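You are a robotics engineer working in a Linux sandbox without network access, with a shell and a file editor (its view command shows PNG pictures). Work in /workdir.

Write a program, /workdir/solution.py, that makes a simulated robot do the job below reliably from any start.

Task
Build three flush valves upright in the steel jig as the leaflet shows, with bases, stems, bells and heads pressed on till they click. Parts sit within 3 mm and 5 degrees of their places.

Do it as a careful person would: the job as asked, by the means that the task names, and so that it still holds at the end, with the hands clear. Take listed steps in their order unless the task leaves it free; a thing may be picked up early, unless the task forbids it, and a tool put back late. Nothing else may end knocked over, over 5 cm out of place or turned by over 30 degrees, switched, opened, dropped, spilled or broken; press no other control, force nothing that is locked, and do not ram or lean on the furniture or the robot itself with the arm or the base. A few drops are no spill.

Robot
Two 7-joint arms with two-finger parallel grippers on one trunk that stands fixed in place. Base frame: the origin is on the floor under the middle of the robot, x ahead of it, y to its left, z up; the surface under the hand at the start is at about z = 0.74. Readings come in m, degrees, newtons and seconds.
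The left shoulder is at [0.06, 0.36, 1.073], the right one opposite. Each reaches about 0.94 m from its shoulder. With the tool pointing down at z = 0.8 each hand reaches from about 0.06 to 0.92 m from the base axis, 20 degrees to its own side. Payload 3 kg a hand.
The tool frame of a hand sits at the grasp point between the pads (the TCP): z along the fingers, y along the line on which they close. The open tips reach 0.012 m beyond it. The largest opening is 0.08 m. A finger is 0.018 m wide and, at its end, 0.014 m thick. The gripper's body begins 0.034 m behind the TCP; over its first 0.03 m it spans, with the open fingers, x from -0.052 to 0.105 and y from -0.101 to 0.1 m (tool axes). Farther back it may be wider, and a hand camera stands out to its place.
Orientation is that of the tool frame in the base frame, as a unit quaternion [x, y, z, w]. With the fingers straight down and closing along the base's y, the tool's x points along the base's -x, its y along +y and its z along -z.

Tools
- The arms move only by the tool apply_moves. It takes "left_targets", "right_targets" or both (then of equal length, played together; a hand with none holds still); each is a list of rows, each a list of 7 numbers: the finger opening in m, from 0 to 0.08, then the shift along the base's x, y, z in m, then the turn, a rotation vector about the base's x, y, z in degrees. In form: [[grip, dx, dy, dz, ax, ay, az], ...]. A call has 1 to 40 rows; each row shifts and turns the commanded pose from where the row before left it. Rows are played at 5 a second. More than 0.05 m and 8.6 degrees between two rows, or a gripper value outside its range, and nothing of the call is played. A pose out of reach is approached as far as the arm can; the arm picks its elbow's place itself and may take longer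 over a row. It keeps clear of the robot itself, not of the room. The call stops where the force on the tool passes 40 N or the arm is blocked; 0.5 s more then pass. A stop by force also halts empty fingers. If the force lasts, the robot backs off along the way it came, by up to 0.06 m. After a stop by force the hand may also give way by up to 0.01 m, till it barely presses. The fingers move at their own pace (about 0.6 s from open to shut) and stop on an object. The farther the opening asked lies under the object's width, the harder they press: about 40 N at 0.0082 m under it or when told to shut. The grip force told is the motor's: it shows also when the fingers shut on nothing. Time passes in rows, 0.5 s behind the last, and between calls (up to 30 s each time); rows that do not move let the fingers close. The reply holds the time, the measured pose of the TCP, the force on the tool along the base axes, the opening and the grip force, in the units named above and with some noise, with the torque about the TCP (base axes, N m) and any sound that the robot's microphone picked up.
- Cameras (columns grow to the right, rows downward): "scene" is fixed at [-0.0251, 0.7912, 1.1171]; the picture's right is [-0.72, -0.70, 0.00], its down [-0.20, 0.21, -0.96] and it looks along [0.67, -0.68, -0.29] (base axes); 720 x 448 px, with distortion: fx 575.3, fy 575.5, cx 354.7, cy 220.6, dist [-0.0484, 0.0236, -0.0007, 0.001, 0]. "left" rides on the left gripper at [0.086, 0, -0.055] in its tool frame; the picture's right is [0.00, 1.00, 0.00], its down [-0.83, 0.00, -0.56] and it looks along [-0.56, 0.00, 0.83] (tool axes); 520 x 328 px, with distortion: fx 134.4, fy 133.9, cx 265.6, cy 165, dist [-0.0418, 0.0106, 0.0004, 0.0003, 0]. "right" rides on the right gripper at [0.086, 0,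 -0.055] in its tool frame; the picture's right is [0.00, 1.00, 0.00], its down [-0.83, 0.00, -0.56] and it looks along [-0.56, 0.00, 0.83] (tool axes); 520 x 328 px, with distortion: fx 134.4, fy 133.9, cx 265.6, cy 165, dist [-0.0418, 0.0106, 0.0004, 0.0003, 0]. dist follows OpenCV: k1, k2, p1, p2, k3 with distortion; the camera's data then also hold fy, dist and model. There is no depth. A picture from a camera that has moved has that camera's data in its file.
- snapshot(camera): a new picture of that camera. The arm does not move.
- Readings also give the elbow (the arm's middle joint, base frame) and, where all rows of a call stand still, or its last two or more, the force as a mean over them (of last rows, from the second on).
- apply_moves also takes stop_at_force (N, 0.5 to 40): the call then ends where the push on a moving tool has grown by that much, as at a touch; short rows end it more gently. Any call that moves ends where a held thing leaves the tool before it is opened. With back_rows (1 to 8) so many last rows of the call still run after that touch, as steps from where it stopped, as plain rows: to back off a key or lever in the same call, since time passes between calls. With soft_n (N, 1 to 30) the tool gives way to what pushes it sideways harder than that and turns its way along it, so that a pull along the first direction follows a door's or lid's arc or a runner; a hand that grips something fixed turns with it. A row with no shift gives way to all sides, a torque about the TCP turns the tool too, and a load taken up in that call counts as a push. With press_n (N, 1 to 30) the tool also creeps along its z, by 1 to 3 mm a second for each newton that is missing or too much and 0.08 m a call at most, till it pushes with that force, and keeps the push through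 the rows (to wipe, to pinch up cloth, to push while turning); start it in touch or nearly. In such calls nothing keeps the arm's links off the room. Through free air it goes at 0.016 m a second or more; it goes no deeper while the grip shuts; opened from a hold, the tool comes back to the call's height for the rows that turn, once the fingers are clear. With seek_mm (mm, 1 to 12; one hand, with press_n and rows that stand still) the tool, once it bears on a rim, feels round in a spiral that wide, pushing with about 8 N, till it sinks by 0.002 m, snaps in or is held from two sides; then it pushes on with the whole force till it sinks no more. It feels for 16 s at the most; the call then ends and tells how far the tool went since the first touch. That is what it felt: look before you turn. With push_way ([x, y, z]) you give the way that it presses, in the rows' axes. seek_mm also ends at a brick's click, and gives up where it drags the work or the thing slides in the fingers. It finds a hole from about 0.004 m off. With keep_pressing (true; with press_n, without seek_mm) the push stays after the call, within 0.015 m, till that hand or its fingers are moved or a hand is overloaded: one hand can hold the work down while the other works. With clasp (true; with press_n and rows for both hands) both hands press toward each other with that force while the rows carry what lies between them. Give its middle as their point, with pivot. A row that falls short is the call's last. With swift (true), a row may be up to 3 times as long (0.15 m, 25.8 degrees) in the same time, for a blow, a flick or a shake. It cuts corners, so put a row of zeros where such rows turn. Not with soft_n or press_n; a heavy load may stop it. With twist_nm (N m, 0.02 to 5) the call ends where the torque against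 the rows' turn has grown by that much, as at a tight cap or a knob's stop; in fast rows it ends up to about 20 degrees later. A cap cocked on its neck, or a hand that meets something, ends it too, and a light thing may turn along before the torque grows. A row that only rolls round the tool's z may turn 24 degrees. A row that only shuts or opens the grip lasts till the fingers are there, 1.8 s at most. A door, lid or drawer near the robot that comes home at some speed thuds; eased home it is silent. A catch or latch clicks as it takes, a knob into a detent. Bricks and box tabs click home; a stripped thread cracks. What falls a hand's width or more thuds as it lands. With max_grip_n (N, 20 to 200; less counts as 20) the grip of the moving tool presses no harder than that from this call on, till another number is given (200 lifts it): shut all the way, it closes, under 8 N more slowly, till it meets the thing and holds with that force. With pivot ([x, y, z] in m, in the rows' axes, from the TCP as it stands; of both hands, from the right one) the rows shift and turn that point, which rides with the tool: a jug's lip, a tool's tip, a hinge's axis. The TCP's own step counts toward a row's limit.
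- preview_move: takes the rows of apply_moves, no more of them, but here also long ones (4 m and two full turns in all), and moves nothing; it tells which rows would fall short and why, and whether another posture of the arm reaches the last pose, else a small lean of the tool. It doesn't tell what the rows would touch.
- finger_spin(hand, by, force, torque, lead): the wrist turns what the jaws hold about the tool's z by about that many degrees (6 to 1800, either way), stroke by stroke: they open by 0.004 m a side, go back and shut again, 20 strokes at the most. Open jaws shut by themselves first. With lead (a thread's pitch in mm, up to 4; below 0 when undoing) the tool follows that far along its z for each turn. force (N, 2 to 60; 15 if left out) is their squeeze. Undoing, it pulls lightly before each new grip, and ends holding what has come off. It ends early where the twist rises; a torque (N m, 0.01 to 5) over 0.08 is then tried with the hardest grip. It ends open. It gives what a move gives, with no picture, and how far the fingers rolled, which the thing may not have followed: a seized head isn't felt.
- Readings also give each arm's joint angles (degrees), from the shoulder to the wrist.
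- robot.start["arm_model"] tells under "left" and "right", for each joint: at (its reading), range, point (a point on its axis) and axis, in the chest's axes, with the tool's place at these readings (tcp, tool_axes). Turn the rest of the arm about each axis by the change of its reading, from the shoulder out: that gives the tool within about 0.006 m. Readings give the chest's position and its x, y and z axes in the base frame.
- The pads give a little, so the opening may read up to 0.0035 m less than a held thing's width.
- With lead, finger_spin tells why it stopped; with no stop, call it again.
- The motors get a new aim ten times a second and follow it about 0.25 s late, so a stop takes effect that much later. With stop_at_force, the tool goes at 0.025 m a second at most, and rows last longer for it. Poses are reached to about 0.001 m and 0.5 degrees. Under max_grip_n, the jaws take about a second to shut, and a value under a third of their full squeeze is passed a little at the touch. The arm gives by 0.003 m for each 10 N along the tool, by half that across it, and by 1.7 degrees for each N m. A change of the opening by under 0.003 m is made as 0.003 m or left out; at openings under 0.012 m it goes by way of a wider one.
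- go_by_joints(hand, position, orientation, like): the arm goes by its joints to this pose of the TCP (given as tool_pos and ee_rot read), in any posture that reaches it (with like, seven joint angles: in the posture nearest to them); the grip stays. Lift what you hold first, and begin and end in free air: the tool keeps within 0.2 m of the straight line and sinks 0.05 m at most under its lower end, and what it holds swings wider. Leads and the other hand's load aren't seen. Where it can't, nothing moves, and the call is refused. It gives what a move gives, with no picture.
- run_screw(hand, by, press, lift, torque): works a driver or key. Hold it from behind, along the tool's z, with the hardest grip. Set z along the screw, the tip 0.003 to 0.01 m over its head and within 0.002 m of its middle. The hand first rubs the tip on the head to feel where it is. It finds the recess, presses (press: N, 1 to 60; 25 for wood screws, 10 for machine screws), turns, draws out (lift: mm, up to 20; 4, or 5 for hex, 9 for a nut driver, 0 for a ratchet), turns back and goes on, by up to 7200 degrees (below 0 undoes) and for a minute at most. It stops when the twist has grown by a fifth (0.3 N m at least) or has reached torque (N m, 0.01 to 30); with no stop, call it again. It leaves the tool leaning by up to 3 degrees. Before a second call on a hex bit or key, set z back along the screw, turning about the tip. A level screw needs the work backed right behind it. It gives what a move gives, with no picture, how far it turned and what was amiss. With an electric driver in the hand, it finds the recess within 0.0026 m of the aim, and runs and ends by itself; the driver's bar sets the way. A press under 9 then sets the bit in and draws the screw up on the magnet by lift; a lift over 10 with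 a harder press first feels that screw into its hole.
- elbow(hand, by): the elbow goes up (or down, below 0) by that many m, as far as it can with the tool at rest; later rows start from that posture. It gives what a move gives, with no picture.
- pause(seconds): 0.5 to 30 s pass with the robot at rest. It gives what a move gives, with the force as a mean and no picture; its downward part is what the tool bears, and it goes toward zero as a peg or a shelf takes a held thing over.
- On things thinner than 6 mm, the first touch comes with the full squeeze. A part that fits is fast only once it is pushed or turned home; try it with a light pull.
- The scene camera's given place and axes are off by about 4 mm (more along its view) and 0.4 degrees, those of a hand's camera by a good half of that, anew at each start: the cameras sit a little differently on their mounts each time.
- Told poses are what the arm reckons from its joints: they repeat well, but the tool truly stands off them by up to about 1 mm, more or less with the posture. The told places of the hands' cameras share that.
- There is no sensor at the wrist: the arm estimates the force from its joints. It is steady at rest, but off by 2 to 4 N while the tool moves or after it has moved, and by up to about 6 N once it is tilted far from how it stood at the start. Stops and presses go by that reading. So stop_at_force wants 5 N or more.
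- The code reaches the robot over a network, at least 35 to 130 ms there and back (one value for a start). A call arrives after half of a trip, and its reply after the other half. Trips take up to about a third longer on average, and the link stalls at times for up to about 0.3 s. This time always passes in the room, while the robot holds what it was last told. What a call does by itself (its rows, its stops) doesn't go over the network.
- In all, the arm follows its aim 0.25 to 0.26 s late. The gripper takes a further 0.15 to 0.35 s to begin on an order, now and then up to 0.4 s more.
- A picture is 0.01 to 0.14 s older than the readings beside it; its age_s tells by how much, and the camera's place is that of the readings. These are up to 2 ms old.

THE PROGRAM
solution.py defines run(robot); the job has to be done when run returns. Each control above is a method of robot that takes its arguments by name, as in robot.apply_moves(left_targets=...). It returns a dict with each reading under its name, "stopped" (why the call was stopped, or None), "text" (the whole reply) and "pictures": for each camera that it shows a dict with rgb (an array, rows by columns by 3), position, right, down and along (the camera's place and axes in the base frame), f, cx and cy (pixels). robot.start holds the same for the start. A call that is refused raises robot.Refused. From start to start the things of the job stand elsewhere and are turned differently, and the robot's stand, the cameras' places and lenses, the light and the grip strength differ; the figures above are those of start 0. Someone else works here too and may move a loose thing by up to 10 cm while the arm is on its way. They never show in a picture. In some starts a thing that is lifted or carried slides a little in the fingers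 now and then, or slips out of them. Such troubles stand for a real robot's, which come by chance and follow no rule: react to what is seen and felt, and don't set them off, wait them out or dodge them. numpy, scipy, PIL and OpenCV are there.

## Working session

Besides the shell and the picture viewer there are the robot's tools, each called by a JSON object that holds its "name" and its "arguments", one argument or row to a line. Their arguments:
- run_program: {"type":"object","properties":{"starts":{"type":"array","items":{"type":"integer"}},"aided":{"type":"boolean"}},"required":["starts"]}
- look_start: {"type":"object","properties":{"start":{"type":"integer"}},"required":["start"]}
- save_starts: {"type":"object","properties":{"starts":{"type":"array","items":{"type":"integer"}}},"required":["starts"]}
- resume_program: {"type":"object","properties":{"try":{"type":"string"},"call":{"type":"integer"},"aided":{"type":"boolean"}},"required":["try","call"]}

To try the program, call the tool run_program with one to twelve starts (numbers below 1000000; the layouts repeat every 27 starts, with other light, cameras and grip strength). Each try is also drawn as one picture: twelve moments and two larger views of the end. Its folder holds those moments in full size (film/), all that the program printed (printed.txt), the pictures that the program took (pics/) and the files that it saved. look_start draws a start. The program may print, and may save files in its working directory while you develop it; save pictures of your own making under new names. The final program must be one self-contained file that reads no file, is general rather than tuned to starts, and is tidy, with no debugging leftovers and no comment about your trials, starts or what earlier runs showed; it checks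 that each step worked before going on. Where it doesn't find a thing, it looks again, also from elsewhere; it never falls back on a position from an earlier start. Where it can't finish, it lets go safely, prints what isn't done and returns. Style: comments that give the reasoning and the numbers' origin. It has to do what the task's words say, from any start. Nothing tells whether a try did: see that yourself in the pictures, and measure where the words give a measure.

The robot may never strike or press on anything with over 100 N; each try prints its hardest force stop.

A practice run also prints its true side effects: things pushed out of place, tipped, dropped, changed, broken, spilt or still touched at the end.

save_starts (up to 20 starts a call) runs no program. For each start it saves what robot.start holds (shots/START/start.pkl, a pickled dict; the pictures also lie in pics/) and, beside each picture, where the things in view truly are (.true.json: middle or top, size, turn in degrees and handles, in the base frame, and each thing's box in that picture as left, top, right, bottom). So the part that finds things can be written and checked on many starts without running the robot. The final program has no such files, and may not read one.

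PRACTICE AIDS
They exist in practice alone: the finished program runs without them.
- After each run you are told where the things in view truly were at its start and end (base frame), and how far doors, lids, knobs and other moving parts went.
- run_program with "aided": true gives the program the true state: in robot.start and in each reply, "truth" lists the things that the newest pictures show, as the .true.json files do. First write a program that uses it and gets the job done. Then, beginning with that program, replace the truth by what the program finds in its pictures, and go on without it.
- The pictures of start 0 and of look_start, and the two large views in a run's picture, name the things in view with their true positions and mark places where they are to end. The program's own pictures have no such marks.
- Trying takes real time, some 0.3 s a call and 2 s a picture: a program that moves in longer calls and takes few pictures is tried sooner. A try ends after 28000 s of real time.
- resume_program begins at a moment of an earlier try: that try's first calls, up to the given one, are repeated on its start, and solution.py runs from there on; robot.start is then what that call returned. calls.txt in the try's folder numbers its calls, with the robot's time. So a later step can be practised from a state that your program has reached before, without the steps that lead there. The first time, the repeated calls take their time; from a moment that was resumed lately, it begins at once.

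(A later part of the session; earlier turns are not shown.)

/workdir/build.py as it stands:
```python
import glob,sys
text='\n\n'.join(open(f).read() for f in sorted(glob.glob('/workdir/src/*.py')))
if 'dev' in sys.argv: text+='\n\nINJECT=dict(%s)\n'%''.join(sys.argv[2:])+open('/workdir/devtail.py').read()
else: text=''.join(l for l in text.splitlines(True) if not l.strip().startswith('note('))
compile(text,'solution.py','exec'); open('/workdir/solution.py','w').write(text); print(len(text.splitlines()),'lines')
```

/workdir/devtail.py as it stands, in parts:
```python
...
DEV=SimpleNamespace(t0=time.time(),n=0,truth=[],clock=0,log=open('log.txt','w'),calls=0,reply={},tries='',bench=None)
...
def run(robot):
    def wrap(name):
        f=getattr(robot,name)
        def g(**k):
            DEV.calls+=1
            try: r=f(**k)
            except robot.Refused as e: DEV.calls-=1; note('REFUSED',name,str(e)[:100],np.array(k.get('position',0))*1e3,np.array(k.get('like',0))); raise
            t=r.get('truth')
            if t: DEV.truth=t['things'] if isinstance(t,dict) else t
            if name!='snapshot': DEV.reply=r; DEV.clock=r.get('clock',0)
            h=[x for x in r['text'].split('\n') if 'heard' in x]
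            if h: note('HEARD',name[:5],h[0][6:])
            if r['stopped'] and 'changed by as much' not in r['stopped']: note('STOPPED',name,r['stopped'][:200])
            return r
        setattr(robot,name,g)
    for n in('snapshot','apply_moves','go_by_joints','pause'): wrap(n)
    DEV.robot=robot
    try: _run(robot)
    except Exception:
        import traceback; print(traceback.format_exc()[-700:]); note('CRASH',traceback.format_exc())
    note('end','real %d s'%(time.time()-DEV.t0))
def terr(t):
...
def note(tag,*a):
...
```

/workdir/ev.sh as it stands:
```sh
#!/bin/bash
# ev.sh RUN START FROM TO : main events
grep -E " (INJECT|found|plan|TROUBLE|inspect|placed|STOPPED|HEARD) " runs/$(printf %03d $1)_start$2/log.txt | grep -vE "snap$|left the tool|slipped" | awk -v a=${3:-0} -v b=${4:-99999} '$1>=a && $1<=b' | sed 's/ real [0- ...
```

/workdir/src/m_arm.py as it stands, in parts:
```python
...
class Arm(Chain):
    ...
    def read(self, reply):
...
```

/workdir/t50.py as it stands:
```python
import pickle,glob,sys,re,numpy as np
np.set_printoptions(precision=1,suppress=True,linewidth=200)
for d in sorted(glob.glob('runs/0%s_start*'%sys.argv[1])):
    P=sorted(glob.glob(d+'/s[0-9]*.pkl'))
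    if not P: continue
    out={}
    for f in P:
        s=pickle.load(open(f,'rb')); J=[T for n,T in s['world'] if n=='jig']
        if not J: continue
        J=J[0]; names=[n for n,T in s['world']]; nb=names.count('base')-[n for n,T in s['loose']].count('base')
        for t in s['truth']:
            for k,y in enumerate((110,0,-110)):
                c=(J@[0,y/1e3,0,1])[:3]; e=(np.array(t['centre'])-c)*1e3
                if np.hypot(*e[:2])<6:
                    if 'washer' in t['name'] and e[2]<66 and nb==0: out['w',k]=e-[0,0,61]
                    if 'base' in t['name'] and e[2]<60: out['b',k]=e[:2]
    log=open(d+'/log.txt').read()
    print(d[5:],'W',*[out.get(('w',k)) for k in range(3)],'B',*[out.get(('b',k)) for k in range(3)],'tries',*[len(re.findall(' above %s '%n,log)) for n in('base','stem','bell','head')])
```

```bash
cd /workdir; ls -d runs/046*; for d in runs/046*; do echo $d $(ls $d | wc -l) $(tail -1 $d/log.txt 2>/dev/null | cut -c1-100); done; df -h /workdir /tmp | cat; du -sh runs; free -m; ps aux --sort=-%mem | head -5 | cut -c1-150
```

```text
runs/046_start162
runs/046_start163
runs/046_start164
runs/046_start165
runs/046_start166
runs/046_start167
runs/046_start168
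runs/046_start169
runs/046_start170
runs/046_start171
runs/046_start173
runs/046_start174
runs/046_start162 4 24 furniture left mat sup 0.83/422 [ 0.2 -0. 0. ]
runs/046_start163 4 25 furniture left mat sup 0.85/431 [-4.4 0. -0. ]
runs/046_start164 268 1909 end real 2846 s
runs/046_start165 4 22 furniture left mat sup 0.86/425 [-4.3 0. -0. ]
runs/046_start166 231 1276 end real 2247 s
runs/046_start167 4 24 furniture left mat sup 0.79/413 [-4. -0.3 -0.1]
runs/046_start168 4 39 furniture left mat sup 0.84/427 [-0. -0.1 -0. ]
runs/046_start169 4 24 furniture left mat sup 0.82/414 [ 0.1 -0. -0. ]
runs/046_start170 4 24 furniture left mat sup 0.81/422 [-0. -0.3 -0.1]
runs/046_start171 250 1413 end real 2481 s
runs/046_start173 252 1299 end real 2256 s
runs/046_start174 4 25 furniture left mat sup 0.84/431 [ 0. -0.1 -0. ]
Filesystem      Size  Used Avail Use% Mounted on
/dev/vda        252G  7.3G   74G   9% /
/dev/vda        252G  7.3G   74G   9% /
5.8G	runs
               total        used        free      shared  buff/cache   available
Mem:            3984         306        3750          13         103        3678
Swap:              0           0           0
USER       PID %CPU %MEM    VSZ   RSS TTY      STAT START   TIME COMMAND
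root         1  0.3  0.3  67340 14460 ?        S<Ll Dec29   4:32 /process_api --firecracker-init --addr 0.0.0.0:2024 --max-ws-buffer-size 32768 --bloc
agent    20378  0.0  0.1   7112  4236 ?        R    17:06   0:00 ps aux --sort=-%mem
agent      435  0.0  0.0   6224  3488 ?        Ss   Dec29   0:00 bash /dev/fd/3
```

```bash
cd /workdir; python - <<'E'
s=open('devtail.py').read()
s=s.replace("note('end','real %d s'%(time.time()-DEV.t0))","import resource; note('end','real %d s'%(time.time()-DEV.t0),'rss %d MB'%(resource.getrusage(0).ru_maxrss/1024))")
open('devtail.py','w').write(s)
E
./ev.sh 46 164 700 1500 | head -30; python t50.py 46 2>&1 | cut -c1-150; rm -rf runs/0[0-3][0-9]_start*/pics; du -sh runs; python build.py dev
```

```text
753 P stem right h58 p-75 cost 1.3 [ 653.8 -547.8 765.2] call 458
841 plan none
1345 found stem sup 0.48/694 [ 715. -358.4 762.9] tilt 95 err[ 1. -0.4 -1.1]/96
1345 P stem right h102 p-89 cost 1.2 [ 715. -358.4 762.9] call 728
1413 found stem sup 0.57/747 [ 686.9 -362.7 764.2] tilt 94 err[ 0.9 -0.7 -0.8]/94
1413 P stem right h101 p-89 cost 1.1 [ 686.9 -362.7 764.2] call 766
1493 P bell right h76 p-74 cost 0.9 [ 510.7 -617.3 776.2] call 810
046_start164 W [-0.4  0.2  0. ] [-1.4  0.2  0. ] [-0.3  0.2  0. ] B [-0.4  0.2] [-0.4  0.2] [0.7 1.2] tries 3 3 3 3
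046_start166 W [-0.2 -0.9  0. ] [-0.1 -0.9  0. ] [0.1 0.1 0. ] B [-0.2 -0.9] [-0.1  0.1] [1.1 0.1] tries 3 3 3 3
046_start171 W [-0.6  1.1  0. ] [0.5 0.1 0. ] [-0.4  0.1  0. ] B [-0.6  0.1] [-1.5  1.1] [0.6 0.1] tries 3 3 3 4
046_start173 W [ 0.5 -1.1  0. ] [0.5 0.9 0. ] [ 0.4 -0.1  0. ] B [-0.5 -0.1] [ 0.5 -0.1] [-0.6 -0.1] tries 3 3 3 3
4.6G	runs
2272 lines
```

{"name": "run_program", "arguments": {
  "starts": [189,190,192,194,195,196],
  "aided": true
}}

```text
start 189: the program ran to its end; ended at 1654 s after 1041 calls; force stops 0; side effects: none; picture: runs/047_start189/film.png
truly, at the start (base frame, m): outlet washer middle [0.467, 0.427, 0.759], turned -90.0 degrees; disc seal middle [0.569, 0.427, 0.76], turned -90.0 degrees; outlet washer middle [0.467, 0.33, 0.759], turned -90.0 degrees; disc seal middle [0.569, 0.33, 0.76], turned -90.0 degrees; outlet washer middle [0.467, 0.233, 0.759], turned -90.0 degrees; disc seal middle [0.569, 0.233, 0.76], turned -90.0 degrees; outlet base middle [0.675, 0.427, 0.787], turned -90.0 degrees; overflow stem middle [0.689, -0.223, 0.866], turned -90.0 degrees; valve bell middle [0.576, -0.225, 0.805], turned -89.0 degrees; lifting head middle [0.44, -0.128, 0.754], turned 3.0 degrees; outlet base middle [0.675, 0.33, 0.787], turned -65.0 degrees; overflow stem middle [0.715, -0.295, 0.768], turned 34.0 degrees; valve bell middle [0.577, -0.322, 0.805], turned -49.0 degrees; lifting head middle [0.396, -0.267, 0.758], turned 148.0 degrees; outlet base middle [0.675, 0.233, 0.787], turned -40.0 degrees; overflow stem middle [0.888, -0.385, 0.763], turned -92.0 degrees
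truly, at the end (base frame, m): disc seal middle [0.589, 0.12, 0.812], turned -100.0 degrees; disc seal middle [0.59, -0.1, 0.812], turned -150.0 degrees; disc seal middle [0.59, 0.009, 0.812], turned -130.0 degrees; outlet base middle [0.59, 0.01, 0.797], turned -159.0 degrees; overflow stem middle [0.589, 0.12, 0.928], turned 8.0 degrees; valve bell middle [0.576, -0.225, 0.805], turned -89.0 degrees; lifting head middle [0.44, -0.128, 0.754], turned 3.0 degrees; outlet base middle [0.59, -0.1, 0.797], turned -95.0 degrees; overflow stem middle [0.59, 0.009, 0.928], turned -43.0 degrees; valve bell middle [0.577, -0.322, 0.805], turned -49.0 degrees; lifting head middle [0.59, 0.104, 1.034], turned -91.0 degrees; outlet base middle [0.59, 0.12, 0.797], turned -41.0 degrees; overflow stem middle [0.932, -0.172, 0.766], turned 66.0 degrees; valve bell middle [0.59, 0.12, 0.89], turned 120.0 degrees; lifting head middle [0.459, -0.466, 0.76], turned -57.0 degrees
Not this time: the stem slipped out of the fingers.
Valve 2 from the left lacks its bell, head.
Valve 3 from the left lacks its stem, bell, head.

start 190: the program ran to its end; ended at 1327 s after 942 calls; force stops 0; side effects: none; picture: runs/047_start190/film.png
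truly, at the start (base frame, m): outlet washer middle [0.467, 0.377, 0.759], turned -90.0 degrees; disc seal middle [0.569, 0.377, 0.76], turned -90.0 degrees; outlet washer middle [0.467, 0.28, 0.759], turned -90.0 degrees; disc seal middle [0.569, 0.28, 0.76], turned -90.0 degrees; outlet washer middle [0.467, 0.183, 0.759], turned -90.0 degrees; disc seal middle [0.569, 0.183, 0.76], turned -90.0 degrees; outlet base middle [0.675, 0.377, 0.787], turned -90.0 degrees; overflow stem middle [0.681, -0.263, 0.866], turned -90.0 degrees; valve bell middle [0.4, -0.067, 0.776], turned 123.0 degrees; lifting head middle [0.479, -0.188, 0.754], turned 9.0 degrees; outlet base middle [0.675, 0.28, 0.787], turned -65.0 degrees; overflow stem middle [0.774, -0.365, 0.763], turned 0.0 degrees; valve bell middle [0.569, -0.36, 0.805], turned -50.0 degrees; lifting head middle [0.421, -0.355, 0.76], turned 126.0 degrees; outlet base middle [0.675, 0.183, 0.787], turned -40.0 degrees; overflow stem middle [0.886, -0.472, 0.764], turned -68.0 degrees
truly, at the end (base frame, m): disc seal middle [0.59, 0.071, 0.812], turned -140.0 degrees; disc seal middle [0.591, -0.04, 0.812], turned -120.0 degrees; disc seal middle [0.59, -0.15, 0.812], turned -60.0 degrees; outlet base middle [0.591, -0.15, 0.797], turned -129.0 degrees; overflow stem middle [0.59, 0.071, 0.928], turned -149.0 degrees; valve bell middle [0.59, 0.07, 0.89], turned 11.0 degrees; lifting head middle [0.59, -0.056, 1.034], turned -91.0 degrees; outlet base middle [0.591, -0.04, 0.797], turned -104.0 degrees; overflow stem middle [0.591, -0.04, 0.928], turned -63.0 degrees; valve bell middle [0.591, -0.04, 0.89], turned -1.0 degrees; lifting head middle [0.59, -0.166, 1.034], turned -91.0 degrees; outlet base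 middle [0.59, 0.07, 0.797], turned -60.0 degrees; overflow stem middle [0.59, -0.15, 0.928], turned 112.0 degrees; valve bell middle [0.591, -0.15, 0.89], turned 24.0 degrees; lifting head middle [0.59, 0.054, 1.034], turned -91.0 degrees
Not this time: the washer slipped out of the fingers.
Not this time: the washer is not in the fingers.
Not this time: the washer is not in the fingers.
Not this time: the stem slipped out of the fingers.
All three valves are built.

start 192: the program ran to its end; ended at 1098 s after 786 calls; force stops 0; side effects: none; picture: runs/047_start192/film.png
truly, at the start (base frame, m): outlet washer middle [0.467, 0.327, 0.759], turned -90.0 degrees; disc seal middle [0.569, 0.327, 0.76], turned -90.0 degrees; outlet washer middle [0.467, 0.23, 0.759], turned -90.0 degrees; disc seal middle [0.569, 0.23, 0.76], turned -90.0 degrees; outlet washer middle [0.467, 0.133, 0.759], turned -90.0 degrees; disc seal middle [0.569, 0.133, 0.76], turned -90.0 degrees; outlet base middle [0.675, 0.327, 0.787], turned -90.0 degrees; overflow stem middle [0.788, -0.367, 0.764], turned 3.0 degrees; valve bell middle [0.408, -0.142, 0.776], turned 164.0 degrees; lifting head middle [0.429, -0.271, 0.76], turned 160.0 degrees; outlet base middle [0.675, 0.23, 0.787], turned -65.0 degrees; overflow stem middle [0.646, -0.286, 0.768], turned 173.0 degrees; valve bell middle [0.567, -0.411, 0.805], turned -50.0 degrees; lifting head middle [0.386, -0.498, 0.757], turned 125.0 degrees; outlet base middle [0.675, 0.133, 0.787], turned -40.0 degrees; overflow stem middle [0.738, -0.522, 0.768], turned 82.0 degrees
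truly, at the end (base frame, m): outlet washer middle [0.59, -0.089, 0.801], turned -120.0 degrees; disc seal middle [0.59, 0.02, 0.812], turned -119.0 degrees; outlet washer middle [0.59, -0.2, 0.801], turned -120.0 degrees; disc seal middle [0.59, -0.089, 0.812], turned -80.0 degrees; outlet washer middle [0.591, 0.02, 0.801], turned -130.0 degrees; disc seal middle [0.588, -0.2, 0.812], turned -118.0 degrees; outlet base middle [0.59, -0.089, 0.797], turned -160.0 degrees; overflow stem middle [0.589, -0.2, 0.928], turned -59.0 degrees; valve bell middle [0.591, 0.02, 0.89], turned 20.0 degrees; lifting head middle [0.59, 0.004, 1.034], turned -89.0 degrees; outlet base middle [0.59, -0.2, 0.797], turned -105.0 degrees; overflow stem middle [0.59, 0.02, 0.928], turned 178.0 degrees; valve bell middle [0.59, -0.2, 0.89], turned 0.0 degrees; lifting head middle [0.589, -0.216, 1.034], turned -91.0 degrees; outlet base middle [0.591, 0.02, 0.797], turned -100.0 degrees; overflow stem middle [0.59, -0.089, 0.928], turned -59.0 degrees
Not this time: the stem lies otherwise than planned for.
Not this time: the bell is not where it was.
All three valves are built.

start 194: the program ran to its end; ended at 5691 s after 3855 calls; force stops 0; side effects: none; picture: runs/047_start194/film.png
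truly, at the start (base frame, m): outlet washer middle [0.567, 0.427, 0.759], turned -90.0 degrees; disc seal middle [0.669, 0.427, 0.76], turned -90.0 degrees; outlet washer middle [0.567, 0.33, 0.759], turned -90.0 degrees; disc seal middle [0.669, 0.33, 0.76], turned -90.0 degrees; outlet washer middle [0.567, 0.233, 0.759], turned -90.0 degrees; disc seal middle [0.669, 0.233, 0.76], turned -90.0 degrees; outlet base middle [0.775, 0.427, 0.787], turned -90.0 degrees; overflow stem middle [0.785, -0.217, 0.866], turned -90.0 degrees; valve bell middle [0.547, -0.053, 0.776], turned 112.0 degrees; lifting head middle [0.699, -0.212, 0.76], turned 61.0 degrees; outlet base middle [0.775, 0.33, 0.787], turned -65.0 degrees; overflow stem middle [0.823, -0.285, 0.765], turned 166.0 degrees; valve bell middle [0.672, -0.314, 0.805], turned -50.0 degrees; lifting head middle [0.562, -0.32, 0.76], turned -90.0 degrees; outlet base middle [0.775, 0.233, 0.787], turned -40.0 degrees; overflow stem middle [0.849, -0.479, 0.763], turned -81.0 degrees
truly, at the end (base frame, m): disc seal middle [0.691, 0.12, 0.812], turned -152.0 degrees; outlet washer middle [0.69, 0.01, 0.801], turned -150.0 degrees; disc seal middle [0.689, 0.009, 0.812], turned -139.0 degrees; outlet washer middle [0.69, 0.12, 0.801], turned -59.0 degrees; disc seal middle [0.688, -0.1, 0.812], turned -138.0 degrees; outlet base middle [0.69, 0.01, 0.797], turned -119.0 degrees; overflow stem middle [0.69, 0.009, 0.928], turned -109.0 degrees; valve bell middle [0.69, 0.12, 0.89], turned 62.0 degrees; lifting head middle [0.699, -0.212, 0.76], turned 61.0 degrees; outlet base middle [0.689, -0.1, 0.797], turned -84.0 degrees; overflow stem middle [0.691, 0.12, 0.928], turned 166.0 degrees; valve bell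 middle [0.672, -0.314, 0.805], turned -50.0 degrees; lifting head middle [0.691, 0.104, 1.034], turned -90.0 degrees; outlet base middle [0.69, 0.12, 0.797], turned -51.0 degrees; overflow stem middle [0.849, -0.479, 0.763], turned -81.0 degrees; valve bell middle [0.69, 0.01, 0.89], turned 30.0 degrees
Not this time: the seal has missed its seat.
Not this time: the seal did not come between the fingers.
Not this time: the seal did not come between the fingers.
Not this time: the seal did not come between the fingers.
Not this time: the seal did not come between the fingers.
Not this time: the seal is not where it was.
Not this time: the seal did not come between the fingers.
Not this time: the seal is not where it was.
Not this time: the seal did not come between the fingers.
Not this time: the seal is not where it was.
Not this time: the seal is not where it was.
Not this time: the seal did not come between the fingers.
Not this time: the seal lies otherwise than planned for.
Not this time: the seal did not come between the fingers.
Not this time: the seal is not where it was.
Not this time: the seal lies otherwise than planned for.
Not this time: the seal lies otherwise than planned for.
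Not this time: the seal did not come between the fingers.
Valve 3 from the left lacks its seal, stem, bell, head.

start 195: the program ran to its end; ended at 1061 s after 780 calls; force stops 0; side effects: none; picture: runs/047_start195/film.png
truly, at the start (base frame, m): outlet washer middle [0.563, 0.433, 0.759], turned -88.0 degrees; disc seal middle [0.665, 0.436, 0.76], turned -88.0 degrees; outlet washer middle [0.566, 0.336, 0.759], turned -88.0 degrees; disc seal middle [0.668, 0.339, 0.76], turned -88.0 degrees; outlet washer middle [0.568, 0.239, 0.759], turned -88.0 degrees; disc seal middle [0.67, 0.242, 0.76], turned -88.0 degrees; outlet base middle [0.771, 0.439, 0.787], turned -88.0 degrees; overflow stem middle [0.783, -0.213, 0.866], turned -89.0 degrees; valve bell middle [0.671, -0.216, 0.805], turned -89.0 degrees; lifting head middle [0.534, -0.098, 0.754], turned 27.0 degrees; outlet base middle [0.774, 0.342, 0.787], turned -63.0 degrees; overflow stem middle [0.785, -0.31, 0.866], turned -89.0 degrees; valve bell middle [0.673, -0.313, 0.805], turned -49.0 degrees; lifting head middle [0.505, -0.255, 0.76], turned 32.0 degrees; outlet base middle [0.776, 0.245, 0.787], turned -38.0 degrees; overflow stem middle [0.832, -0.462, 0.763], turned -55.0 degrees
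truly, at the end (base frame, m): outlet washer middle [0.69, -0.1, 0.801], turned -159.0 degrees; disc seal middle [0.689, 0.12, 0.812], turned -149.0 degrees; outlet washer middle [0.689, 0.01, 0.801], turned -150.0 degrees; disc seal middle [0.688, 0.009, 0.812], turned -138.0 degrees; outlet washer middle [0.69, 0.12, 0.801], turned -69.0 degrees; disc seal middle [0.688, -0.101, 0.812], turned -138.0 degrees; outlet base middle [0.689, 0.01, 0.797], turned -120.0 degrees; overflow stem middle [0.689, 0.12, 0.928], turned -39.0 degrees; valve bell middle [0.69, -0.1, 0.89], turned -79.0 degrees; lifting head middle [0.69, 0.104, 1.034], turned -89.0 degrees; outlet base middle [0.69, -0.1, 0.797], turned -83.0 degrees; overflow stem middle [0.689, 0.009, 0.928], turned -128.0 degrees; valve bell middle [0.689, 0.01, 0.89], turned -131.0 degrees; lifting head middle [0.689, -0.116, 1.034], turned -90.0 degrees; outlet base middle [0.69, 0.12, 0.797], turned -49.0 degrees; overflow stem middle [0.689, -0.1, 0.928], turned -107.0 degrees
All three valves are built.

start 196: the program ran to its end; ended at 1138 s after 825 calls; force stops 0; side effects: none; picture: runs/047_start196/film.png
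truly, at the start (base frame, m): outlet washer middle [0.567, 0.377, 0.759], turned -90.0 degrees; disc seal middle [0.669, 0.377, 0.76], turned -90.0 degrees; outlet washer middle [0.567, 0.28, 0.759], turned -90.0 degrees; disc seal middle [0.669, 0.28, 0.76], turned -90.0 degrees; outlet washer middle [0.567, 0.183, 0.759], turned -90.0 degrees; disc seal middle [0.669, 0.183, 0.76], turned -90.0 degrees; outlet base middle [0.775, 0.377, 0.787], turned -90.0 degrees; overflow stem middle [0.874, -0.353, 0.764], turned 147.0 degrees; valve bell middle [0.534, -0.109, 0.776], turned -149.0 degrees; lifting head middle [0.584, -0.224, 0.76], turned 6.0 degrees; outlet base middle [0.775, 0.28, 0.787], turned -65.0 degrees; overflow stem middle [0.781, -0.36, 0.866], turned -90.0 degrees; valve bell middle [0.669, -0.36, 0.805], turned -50.0 degrees; lifting head middle [0.559, -0.366, 0.76], turned -90.0 degrees; outlet base middle [0.775, 0.183, 0.787], turned -40.0 degrees; overflow stem middle [0.8, -0.496, 0.765], turned 121.0 degrees
truly, at the end (base frame, m): outlet washer middle [0.69, 0.071, 0.801], turned -141.0 degrees; disc seal middle [0.69, 0.07, 0.812], turned -160.0 degrees; outlet washer middle [0.691, -0.04, 0.801], turned -99.0 degrees; disc seal middle [0.692, -0.041, 0.812], turned -131.0 degrees; outlet washer middle [0.691, -0.15, 0.801], turned -100.0 degrees; disc seal middle [0.691, -0.151, 0.812], turned -67.0 degrees; outlet base middle [0.691, -0.15, 0.797], turned -11.0 degrees; overflow stem middle [0.691, -0.041, 0.928], turned -59.0 degrees; valve bell middle [0.69, 0.071, 0.89], turned 27.0 degrees; lifting head middle [0.691, -0.057, 1.034], turned -90.0 degrees; outlet base middle [0.691, -0.04, 0.797], turned -117.0 degrees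; overflow stem middle [0.69, 0.07, 0.928], turned -29.0 degrees; valve bell middle [0.691, -0.15, 0.89], turned -30.0 degrees; lifting head middle [0.69, 0.054, 1.034], turned -90.0 degrees; outlet base middle [0.69, 0.071, 0.797], turned -11.0 degrees; overflow stem middle [0.691, -0.151, 0.928], turned -119.0 degrees
Not this time: the bell lies otherwise than planned for.
Not this time: the head slipped out of the fingers.
All three valves are built.
```

```bash
cd /workdir; tail -qn1 runs/047*/log.txt; ./ev.sh 47 189 600 1700 | head -14; echo; ./ev.sh 47 194 330 900 | head -24; grep -E " (review|check) " runs/047_start189/log.txt | cut -c1-120 | head -30
```

```text
1653 end real 1962 s rss 1051 MB
1326 end real 1699 s rss 1116 MB
1097 end real 1446 s rss 1050 MB
5691 end real 5559 s rss 1073 MB
1061 end real 1468 s rss 1107 MB
1137 end real 1570 s rss 1009 MB
637 found stem sup 0.67/722 [ 714.2 -296. 767.8] tilt 97 err[ 0.2 1. -0.2]/98
637 found stem sup 0.59/397 [ 931.3 -171.8 766.9] tilt 96 err[-0.7 0.2 0.9]/97
637 P stem right h156 p90 cost 1.5 [ 714.2 -296. 767.8] call 499
709 plan none
1152 found stem sup 0.63/418 [ 931.3 -171.4 766.5] tilt 95 err[-0.7 0.6 0.5]/97
1152 plan none
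1393 found stem sup 0.60/335 [589.3 10.5 906.8] tilt 0 err[ -0.7 1.5 -21.2]/0
1393 P bell right h74 p-89 cost 1.1 [ 547.1 -466. 778.8] call 889
1457 plan none
1488 found bell sup 0.80/453 [ 577.6 -321.4 805. ] tilt 0 err[ 0.6 0.6 -0. ]/0
1521 found bell sup 0.80/455 [ 576.4 -224.8 805.1] tilt 0 err[0.4 0.2 0.1]/0
1521 plan none
1554 found bell sup 0.80/455 [ 577.5 -321.4 805.1] tilt 0 err[0.5 0.6 0.1]/0
1587 found bell sup 0.79/453 [ 576.3 -224.7 805.2] tilt 0 err[0.3 0.3 0.2]/0

339 P base left h89 p0 cost 0.3 [774.6 233.5 787. ] call 263
381 P seal left h10 p0 cost 0.7 [668.2 233.8 758.7] call 299
425 inspect #39 seal sup 0.53/78 [-2.3 3.1 29.5] tilt 0.0 err[-1.6 3.9 29. ]/0
425 T the seal has missed its seat call 339 [690.5 -65. 880.2]
430 P seal right h10 p0 cost 0.5 [687.4 -96.1 841. ] call 341
455 T the seal did not come between the fingers call 359 [ 688.4 -100.6 849.3]
480 found seal sup 0.67/196 [ 689.5 -100.7 835.1] tilt 0 err[-1.5 -0.7 23.1]/0
480 P seal right h10 p0 cost 0.8 [ 689.5 -100.7 835.1] call 381
509 T the seal did not come between the fingers call 402 [ 686. -104.2 848.5]
839 found seal sup 0.67/201 [ 689.1 -100.4 834.9] tilt 0 err[-1.9 -0.4 22.9]/0
839 P seal right h10 p0 cost 0.8 [ 689.1 -100.4 834.9] call 624
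870 T the seal did not come between the fingers call 646 [686.8 -94.2 848.6]
637 check stem sup 0.67/721 moved 5.5 err[-0.1  1.2 -0.2]/98
637 review #63 [ 800.8 -296.1] need 0.53 st0.67 st0.67 st0.67 st0.59 st0.44 st0.32
731 review #70 [ 931.3 -171.8] need 0.53 st0.37
764 review #71 [ 839.7 -289.6] need 0.53 st0.63 st0.38 st0.31
803 review #72 [839.7  10.4] need 0.53 st0.43 st0.43 st0.38
842 review #73 [ 539.7 -289.6] need 0.53 st0.31 st0.26
882 review #74 [ 839.7 -589.6] need 0.53 st0.35 st0.31
945 review #75 [539.7  10.4] need 0.53 st0.37 st0.30 st0.30 st0.23
989 review #76 [839.7 310.4] need 0.52 st0.47 st0.38 st0.33
1027 review #77 [ 539.7 -589.6] need 0.53 st0.34 st0.34
1085 review #78 [539.7 310.4] need 0.52 st0.34 st0.31 st0.30
1122 review #79 [839.7 610.4] need 0.52 
1152 review #80 [539.7 610.4] need 0.52 
1181 review #81 [ 931.3 -171.4] need 0.53 st0.38
1213 review #82 [ 839.7 -289.6] need 0.53 st0.64 st0.36 st0.34
1251 review #83 [839.7  10.4] need 0.53 st0.52 st0.52 st0.44
1289 review #84 [ 539.7 -289.6] need 0.53 st0.33 st0.31 st0.24
1329 review #85 [ 839.7 -589.6] need 0.53 st0.31
1393 review #86 [539.7  10.4] need 0.53 st0.60 st0.38 st0.22
1488 review #93 [ 577.5 -321.4] need 0.53 be0.80 be0.80
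1521 review #94 [ 576.4 -224.5] need 0.53 be0.80 be0.79 be0.38
1554 review #95 [ 577.6 -321.4] need 0.53 be0.80 be0.80
1587 review #96 [ 576.4 -224.8] need 0.53 be0.79 be0.78 be0.36
```

View /workdir/runs/047_start189/film.png

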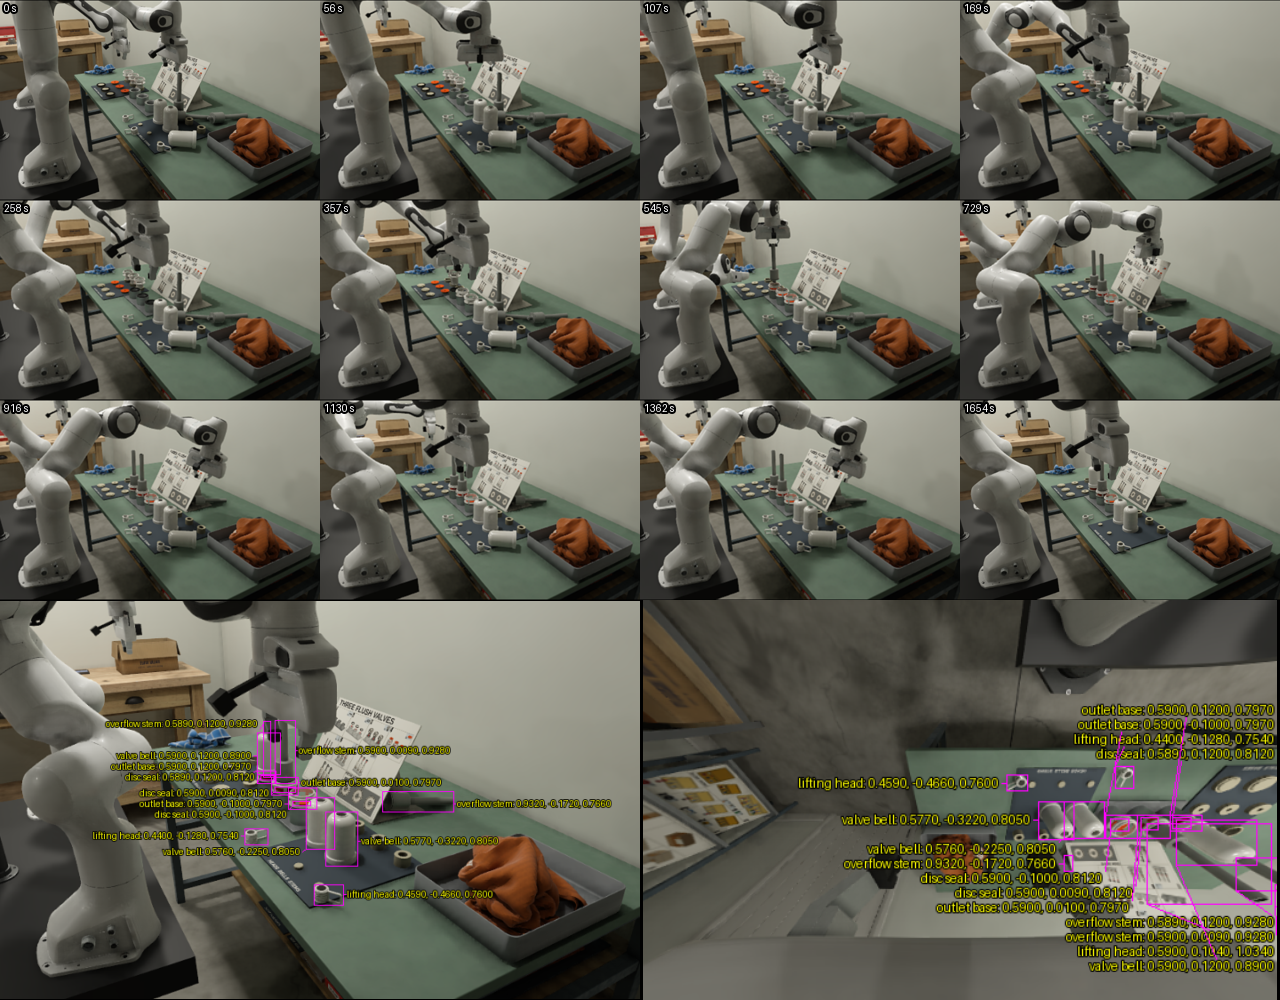

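```bash
cd /workdir; cat src/f_find.py; awk '$1>=560 && $1<=640' runs/047_start189/log.txt | sed 's/  */ /g' | cut -c1-150 | head -14; ls runs/047_start189 | grep plan0[45]; cat t27.py
```

```text
# ---------------------------------------------------------------- finding things

def grid(centre, half, step):
    """Points of a level grid about a centre."""
    x, y = np.meshgrid(*[np.arange(-h, h + step / 2, step) for h in np.broadcast_to(half, 2)])
    return np.column_stack([x.ravel(), y.ravel(), 0 * x.ravel()]) + [centre[0], centre[1], 0]


def nearest(views, point, count):
    """The views that show a point in the most detail."""
    shown = [view for view in views if view.project(point[None])[3][0]]
    return sorted(shown, key=lambda view: norm(view.eye - point) / view.focal[0])[:count]


def find_furniture(shape, centre, half, yaws, views, known=()):
    """The best place for something that stands flat on the bench, within `half` of the centre."""
    poses = pose(grid(centre, half, 0.008)[:, None] + TABLE * Z, turn(Z, yaws)).reshape(-1, 4, 4)
    best = poses[np.argsort(-scan(shape, poses, views))[:40]]
    tries = []
    while len(best) and len(tries) < 6:
        tries.append(Thing(shape, best[0]))
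        fit(tries[-1:], views, known, (8, 6, 4, 2), STANDING)
        best = best[norm(pos(best) - pos(best[0])) > 0.009]
    return max(tries, key=lambda thing: thing.support)


def room(points, views):
    """Radius of the largest ball at each point that covers no bare bench; one picture may err."""
    return np.sort([view.room(points) for view in views], 0)[1]


def misfit(points, radius, views, known):
    """How badly a ball at each point suits the outlines in the pictures; infinite where it can't be at all."""
    free = room(points, views)
    bad = np.where((free >= radius - 9 * MM) & (free < np.inf), np.minimum(np.abs(free - radius), 0.008), np.inf)
    for thing in known:
        alive = np.flatnonzero(bad < np.inf)
        bad[alive[thing.distance(points[alive], 0.035, False) < radius - 11 * MM]] = np.inf
    return bad


def possible_poses(kind, spots, views, known):
    """Resting poses at these spots whose core lies inside the outlines in the pictures, the snuggest first."""
    found, costs = [], []
    for rest in kind.rests:
        core = carry(rest, kind.core[:, :3])
        at = spots[misfit(spots + core[0], kind.core[0, 3], views, known) < np.inf]
        reach = 0 if kind.round and abs(rest[2, 2]) > 0.999 else norm(core[:, :2]).max()
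        if reach:
            # A part's thickest place has the most room around; the rim of some large blind area has not.
            around = np.max([room(at + core[0] + 0.012 * way, views) for way in (X, -X, Y, -Y)], 0)
            at = at[np.argsort(around - room(at + core[0], views))[:200]]
        turns = turn(Z, np.linspace(0, 360, int(2 * np.pi * reach / 0.009) + 1, endpoint=False))
        i, k = np.divmod(np.arange(len(at) * len(turns)), len(turns))
        cost = misfit(at + core[0], kind.core[0, 3], views, ())[i]
        for ball, radius in zip(core[1:], kind.core[1:, 3]):
            cost += misfit(at[i] + (turns @ ball)[k], radius, views, known)
            i, k, cost = (a[cost < np.inf] for a in (i, k, cost))
        found.append(pose(at[i], turns[k]) @ rest)
        costs.append(cost)
    return np.concatenate(found)[np.argsort(np.concatenate(costs))]


def relief(things, points):
    """The height of the topmost surface above each point of the floor, found by marching down."""
    height = np.full(len(points), TABLE)
    for thing in things:
        live = np.flatnonzero(norm((points - thing.middle)[:, :2]) < thing.shape.radius)
        z = np.full(len(live), thing.middle[2] + thing.shape.radius)
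        while len(live):
            d = thing.distance(points[live] + z[:, None] * Z, 0.01, False)
            height[live] = np.maximum(height[live], (z - d) * (d < 1.5 * MM))
            onward = (d >= 1.5 * MM) & (z - d > height[live])
            live, z = live[onward], (z - d)[onward]
    return height


def fallen_poses(kind, spots, views, known):
    """Poses of a part that lies on or against the known things with its middle over one of the spots, and inside the
    outlines in the pictures. It is let down in every attitude; it stays in those where any tipping would raise it."""
    cell, corner = 2.5 * MM, spots.min(0) - (kind.radius + 0.01) * (X + Y)
    size = ((np.ptp(spots[:, :2], axis=0) + 2 * kind.radius + 0.02) / cell).astype(int)
    ground = relief([thing for thing in known if thing.shape not in (LEAFLET, CLOTH, BODY)],       # nothing stays on those
                    corner + cell * np.indices((*size, 1)).reshape(3, -1).T).astype(np.float32)

    def index(offsets):
        return np.round(offsets[..., :2] / cell).astype(int) @ [size[1], 1]

    step, dots = np.degrees(0.011 / kind.radius), kind.dots[::len(kind.dots) // 45] - kind.middle
    tilts = np.arange(0, (90 if kind in (WASHER, SEAL, HEAD) else 180) + step / 2, step)        # those three look alike either way up
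    attitudes = turn(Y, tilts)[:, None] @ turn(Z, np.arange(0, 1 if kind.round else 360, 30))
    raised = ndimage.maximum_filter(ground.reshape(size), int(1.4 * kind.radius / cell)).ravel()[index(spots - corner)] > TABLE + 0.009
    inside = np.max([room(spots + (ground[index(spots - corner)] + up)[:, None] * Z, views) for up in np.arange(0, 0.1, 0.01)], 0) > 0
    spots, found = spots[raised & inside], []
    for yaw in np.arange(0, 360, step):
        R = turn(Z, yaw) @ attitudes
        under = dots @ np.swapaxes(R, -1, -2)
        height = (ground[np.add.outer(index(spots - corner), index(under))] - under[..., 2].astype(np.float32)).max(-1)
        stays = height == ndimage.minimum_filter(height, (1, 3, 3), mode=("nearest", "nearest", "wrap"))
        stays[:, -1] |= kind in (WASHER, SEAL)                  # a ring may also stand on its edge
        stays[:, 0] &= yaw == 0 or not kind.round
        i, t, s = np.nonzero(stays)
        poses = pose(spots[i] + height[stays][:, None] * Z - R[t, s] @ kind.middle, R[t, s])
        for *ball, radius in kind.core:
            poses = poses[misfit(carry(poses, np.array([ball]))[:, 0], radius, views, ()) < np.inf]
        found.append(poses[colour_suits(Thing(kind, poses), views, 0.2)])
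    return np.concatenate(found)


def overlap(a, b):
    """Whether a part claims the place of another thing."""
    dots = carry(a.pose, a.shape.dots[::3])
    if not isinstance(b.shape, Kind) or (a.shape, b.shape) == (SEAL, BASE):
        return np.mean(b.distance(dots, solid=False) < -2.5 * MM) > 0.2
    return np.mean(b.distance(dots) < -4 * MM) > 0.15 or norm(a.middle - b.middle) < 0.7 * min(a.shape.high[1], b.shape.high[1])


def colour_suits(thing, views, share=0.4):
    """Seals are orange and washers dark; their round outlines alone are too much like other rings."""
    points, suited, count = carry(thing.pose, thing.shape.core[:, :3]), 0, 0
    for view in views:
        _, _, index, shown = view.project(points)
        orange = view.hue.ravel()[index] > np.median(view.mount.bench) + 0.5
        dark = view.rgb.reshape(-1, 3)[index, 1] < 0.6 * np.percentile(view.rgb[::8, ::8, 1], 70)
        suited, count = suited + np.sum(shown & (orange if thing.shape is SEAL else dark & ~orange), -1), count + shown.sum(-1)
    return (suited > share * count) | (thing.shape not in (SEAL, WASHER))


def apart(kind, poses, T):
    """How far each pose is from T, measured at the part's ends."""
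    half = max(kind.high[1], kind.high[2] / 2)
    marks = np.array([[0, 0, -half], [0, 0, half], [0 if kind.round else kind.high[0], 0, 0]]) + kind.middle[2] * Z
    return norm(carry(poses, marks) - carry(T, marks)).max(-1)


def distinct(kind, poses, count, gap):
    """The first poses of a list that are not near an earlier one."""
    kept = []
    while len(poses) and len(kept) < count:
        kept.append(poses[0])
        poses = poses[apart(kind, poses, poses[0]) > gap]
    return np.array(kept)


def polish(kind, poses, views, spreads=(4, 3, 2, 1.5)):
    """Jolt each pose about and keep what scores best. The poses come back best first."""
    rng, scale = np.random.default_rng(0), np.array([1, 1, 0.5, *np.array([0.5, 0.5, 1]) / kind.radius]) * MM
    for spread in spreads:
        jolts = rng.normal(size=(20, 6)) * scale * spread
        jolts[0] = 0
        middles = carry(poses, kind.middle[None])
        turns = Rotation.from_rotvec(jolts[:, 3:]).as_matrix() @ rot(poses)[:, None]
        tries = pose(middles + jolts[:, :3] - turns @ kind.middle, turns)
        scores = scan(kind, tries.reshape(-1, 4, 4), views).reshape(len(poses), -1)
        poses = tries[np.arange(len(poses)), scores.argmax(1)]
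    return poses[np.argsort(-scores.max(1))]


def unclaimed(kind, poses, things):
    """Those of the poses that don't put a part where one of these things is."""
    for thing in things:
        poses = poses[np.mean(thing.distance(carry(poses, kind.core[:, :3])) < 6 * MM, 1) < 0.3]
    return poses


def best_fits(kind, poses, count, views, known):
    """Up to `count` well-supported parts, found one after the other from rough poses."""
    poses, found = poses[np.argsort(-scan(kind, poses, views, 5))[:15000]], []
    for _ in range(count + 3):
        if not len(poses) or sum(thing.support > 0.6 for thing in found) >= count:
            break
        rough = distinct(kind, poses, 30, 0.006 + 0.06 * kind.radius)
        tries = [Thing(kind, T) for T in distinct(kind, unclaimed(kind, polish(kind, rough, views), found), 7, 0.003 + 0.1 * kind.radius)]
        for thing in tries:
            fit([thing], nearest(views, thing.middle, 8), known + found, (5, 4, 3, 2))
        sound = [t for t in tries if t.support > 0.3 and colour_suits(t, views) and not any(overlap(t, other) for other in known + found)]
        if sound:
            found.append(level(max(sound, key=lambda thing: thing.support)))
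        poses = unclaimed(kind, poses, found[-1:] if sound else tries + [Thing(kind, T) for T in rough[:5]])
    found.sort(key=lambda thing: -thing.support)
    return found[:count]


def find_parts(kind, count, spots, views, known):
    return best_fits(kind, possible_poses(kind, spots, views, known)[:15000], count, views, known)


def find_perched(kind, poses, views, known):
    """The part, if it is near one of these poses in a seat."""
    tries = [Thing(kind, T) for T in distinct(kind, poses[np.argsort(-scan(kind, poses, views))], 4, 0.005)]
    for thing in tries:
        fit([thing], views, known, (5, 4, 3, 2))
    return sorted((thing for thing in tries if colour_suits(thing, views)), key=lambda thing: -thing.support)[:1]


def refind(part, views, known, doubt):
    """The best fit near where a part is thought to be.

    Mostly it has not moved, so the first try is held close. But one bar of a loop or one rim is easily taken for the
    next, so more tries start from the best of many poses that the doubt allows; they must be clearly better to win."""
    kind = part.shape
    jolts = np.random.default_rng(0).multivariate_normal(np.zeros(6), 2 * np.linalg.inv(doubt), 3000)
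    jolts[:, 3:] -= kind.round * np.outer(jolts[:, 3:] @ axis(part.pose), axis(part.pose))
    poses = about(part.middle, twist(jolts)) @ part.pose
    tries = [Thing(kind, T) for T in [part.pose, part.pose, *distinct(kind, poses[np.argsort(-scan(kind, poses, views))], 4, 0.003)]]
    for thing in tries:
        strayed = np.r_[thing.middle - part.middle, rotvec(rot(thing.pose) @ rot(part.pose).T)]
        fit([thing], views, known, (5, 4, 3, 2, 2), doubt * (16 if thing is tries[0] else 1), strayed=strayed)
    best = max(tries, key=lambda thing: thing.support - 0.05 * (thing is not tries[0]) - min(0.04, 4 * apart(kind, thing.pose, part.pose)))
    note("tries", best, tries)
    return best


def level(part):
    """A round part that rests nearly upright stands on its flat foot, which is surer than any fit of its tilt."""
    if part.shape.round and angle(axis(part.pose), Z) < (5 if part.shape in (WASHER, SEAL) else 3):
        part.pose = pose(part.middle - part.shape.middle)
    return part


def at_rest(part):
    """The doubt about a part on the bench: it may have shifted and turned, but hardly risen or tipped."""
    tip = 0.2 if angle(axis(part.pose), Z) < 0.5 and part.shape.round else 2
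    return doubt_of((5, 5, 1.5), np.degrees(np.array([tip, tip, 7]) * MM / part.shape.radius))


def in_hand(part, tool):
    """The doubt about a held part: it may slide and turn in the plane of the pads, and a head about its sleeve too."""
    spin = 1 if part.shape.round else 5
    return doubt_of((4, 1, 4), (1.5, 5, spin), rot(tool), pos(tool) - part.middle)
566 post dist 207 along -0.93
568 held #57 stem sup 0.58/227 [-0.3 -0.3 0.7 0.1 -0. 0. ] err[ 1.3 1. -0.1]/0 0.55@2 W
573 held #58 stem sup 0.56/221 [-1.5 0.2 -0.2 -0. -0.3 -0. ] err[-0.2 1.6 0.1]/0 0.55@3 W
573 sight sup 0.59/144 [0.5 0.4] err[0.2 0.8 0.1]/0 | held [-0. 0. 0.6 -0. 0.1 0. ] err[-0.5 1.6 -0.5]/0 [-0.3 -0.7 -0.6]
576 above stem [-0.4 0.2 11.1] F [ 0.6 -0.2 0.4] 
578 touch stem [-0.2 0.4 1.1] F [ 0.7 -1.3 2.2] STOP
582 HEARD apply snap
582 press stem [ 3.2 1.9 -0.4] F [-1. -0.6 1.7] STOP
588 plan ----- stem right h57 p-90 cost 2.8 [ 887.3 -383.5 762.7] call 457 real 721 s
596 seen #59 stem sup 0.69 0.69/110 [-0.1 -0. 0.1 -0. 0. -0.1] err[-0.8 1.3 -0.2]/96 
600 seen #60 stem sup 0.71 0.67/104 [-0.1 -0. 0.2 -0. 0. -0.1] err[-0.8 1.3 -0.2]/96 
603 seen #61 stem sup 0.71 0.66/104 [-0.1 -0.1 0.1 -0. 0. -0.1] err[-0.8 1.2 -0.2]/96 
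610 grip gap 52.5 37.9 [ 0.2 0.8 -0.5 -0.1 0. 0.1] [-0.3 -0.5 1.8]
613 held #62 stem sup 0.68/56 [-0.3 -1. 0.2 -0. 0.2 0.1] err[-0.7 1.1 0.3]/95 L 
plan0400.pkl
plan0457.pkl
plan0499.pkl
plan0539.pkl
from lab import *
for st in map(int,sys.argv[1:]):
    t0=time.time(); d,M,V,sc=loadviews(st); _,ref=loadworld(st); s=SimpleNamespace(truth=alltruth(d))
    first=[View(d['start']['pictures'][h],M[h],.08) for h in('left','right')]+[sc]
    j0=find_furniture(JIG,(.64,-.04),.2,[0],first)
    J,K,R,L=furnish(d,M,V); out=[]
    for side,views,kinds in(('l',L,(BASE,SEAL,WASHER)),('r',R,(BELL,STEM,HEAD))):
        sp=grid(J+[.1,.35 if side=='l' else -.35,0],.45,.007); x,y,_=(sp-J).T; sp=sp[(x>-.24)&(x<.46)&(abs(y)<.8)]
        for kind in kinds:
            f=find_parts(kind,3,sp,views,K); K+=f
            dd=[min(apart(kind,t.pose,r.pose) for r in ref if r.shape is kind)*1e3 for t in f]
            out.append('%s %d %.2f%s'%(kind.name[:3],len(f),min(t.support for t in f),' OFF%d'%max(dd) if max(dd)>5 else ''))
    print(st,'jig0 %.2f/%d'%(j0.support,norm(pos(j0.pose)-J)*1e3),'F',' '.join('%.2f'%t.support for t in K[:5]),'|',' '.join(out),'%ds'%(time.time()-t0),flush=True)
```

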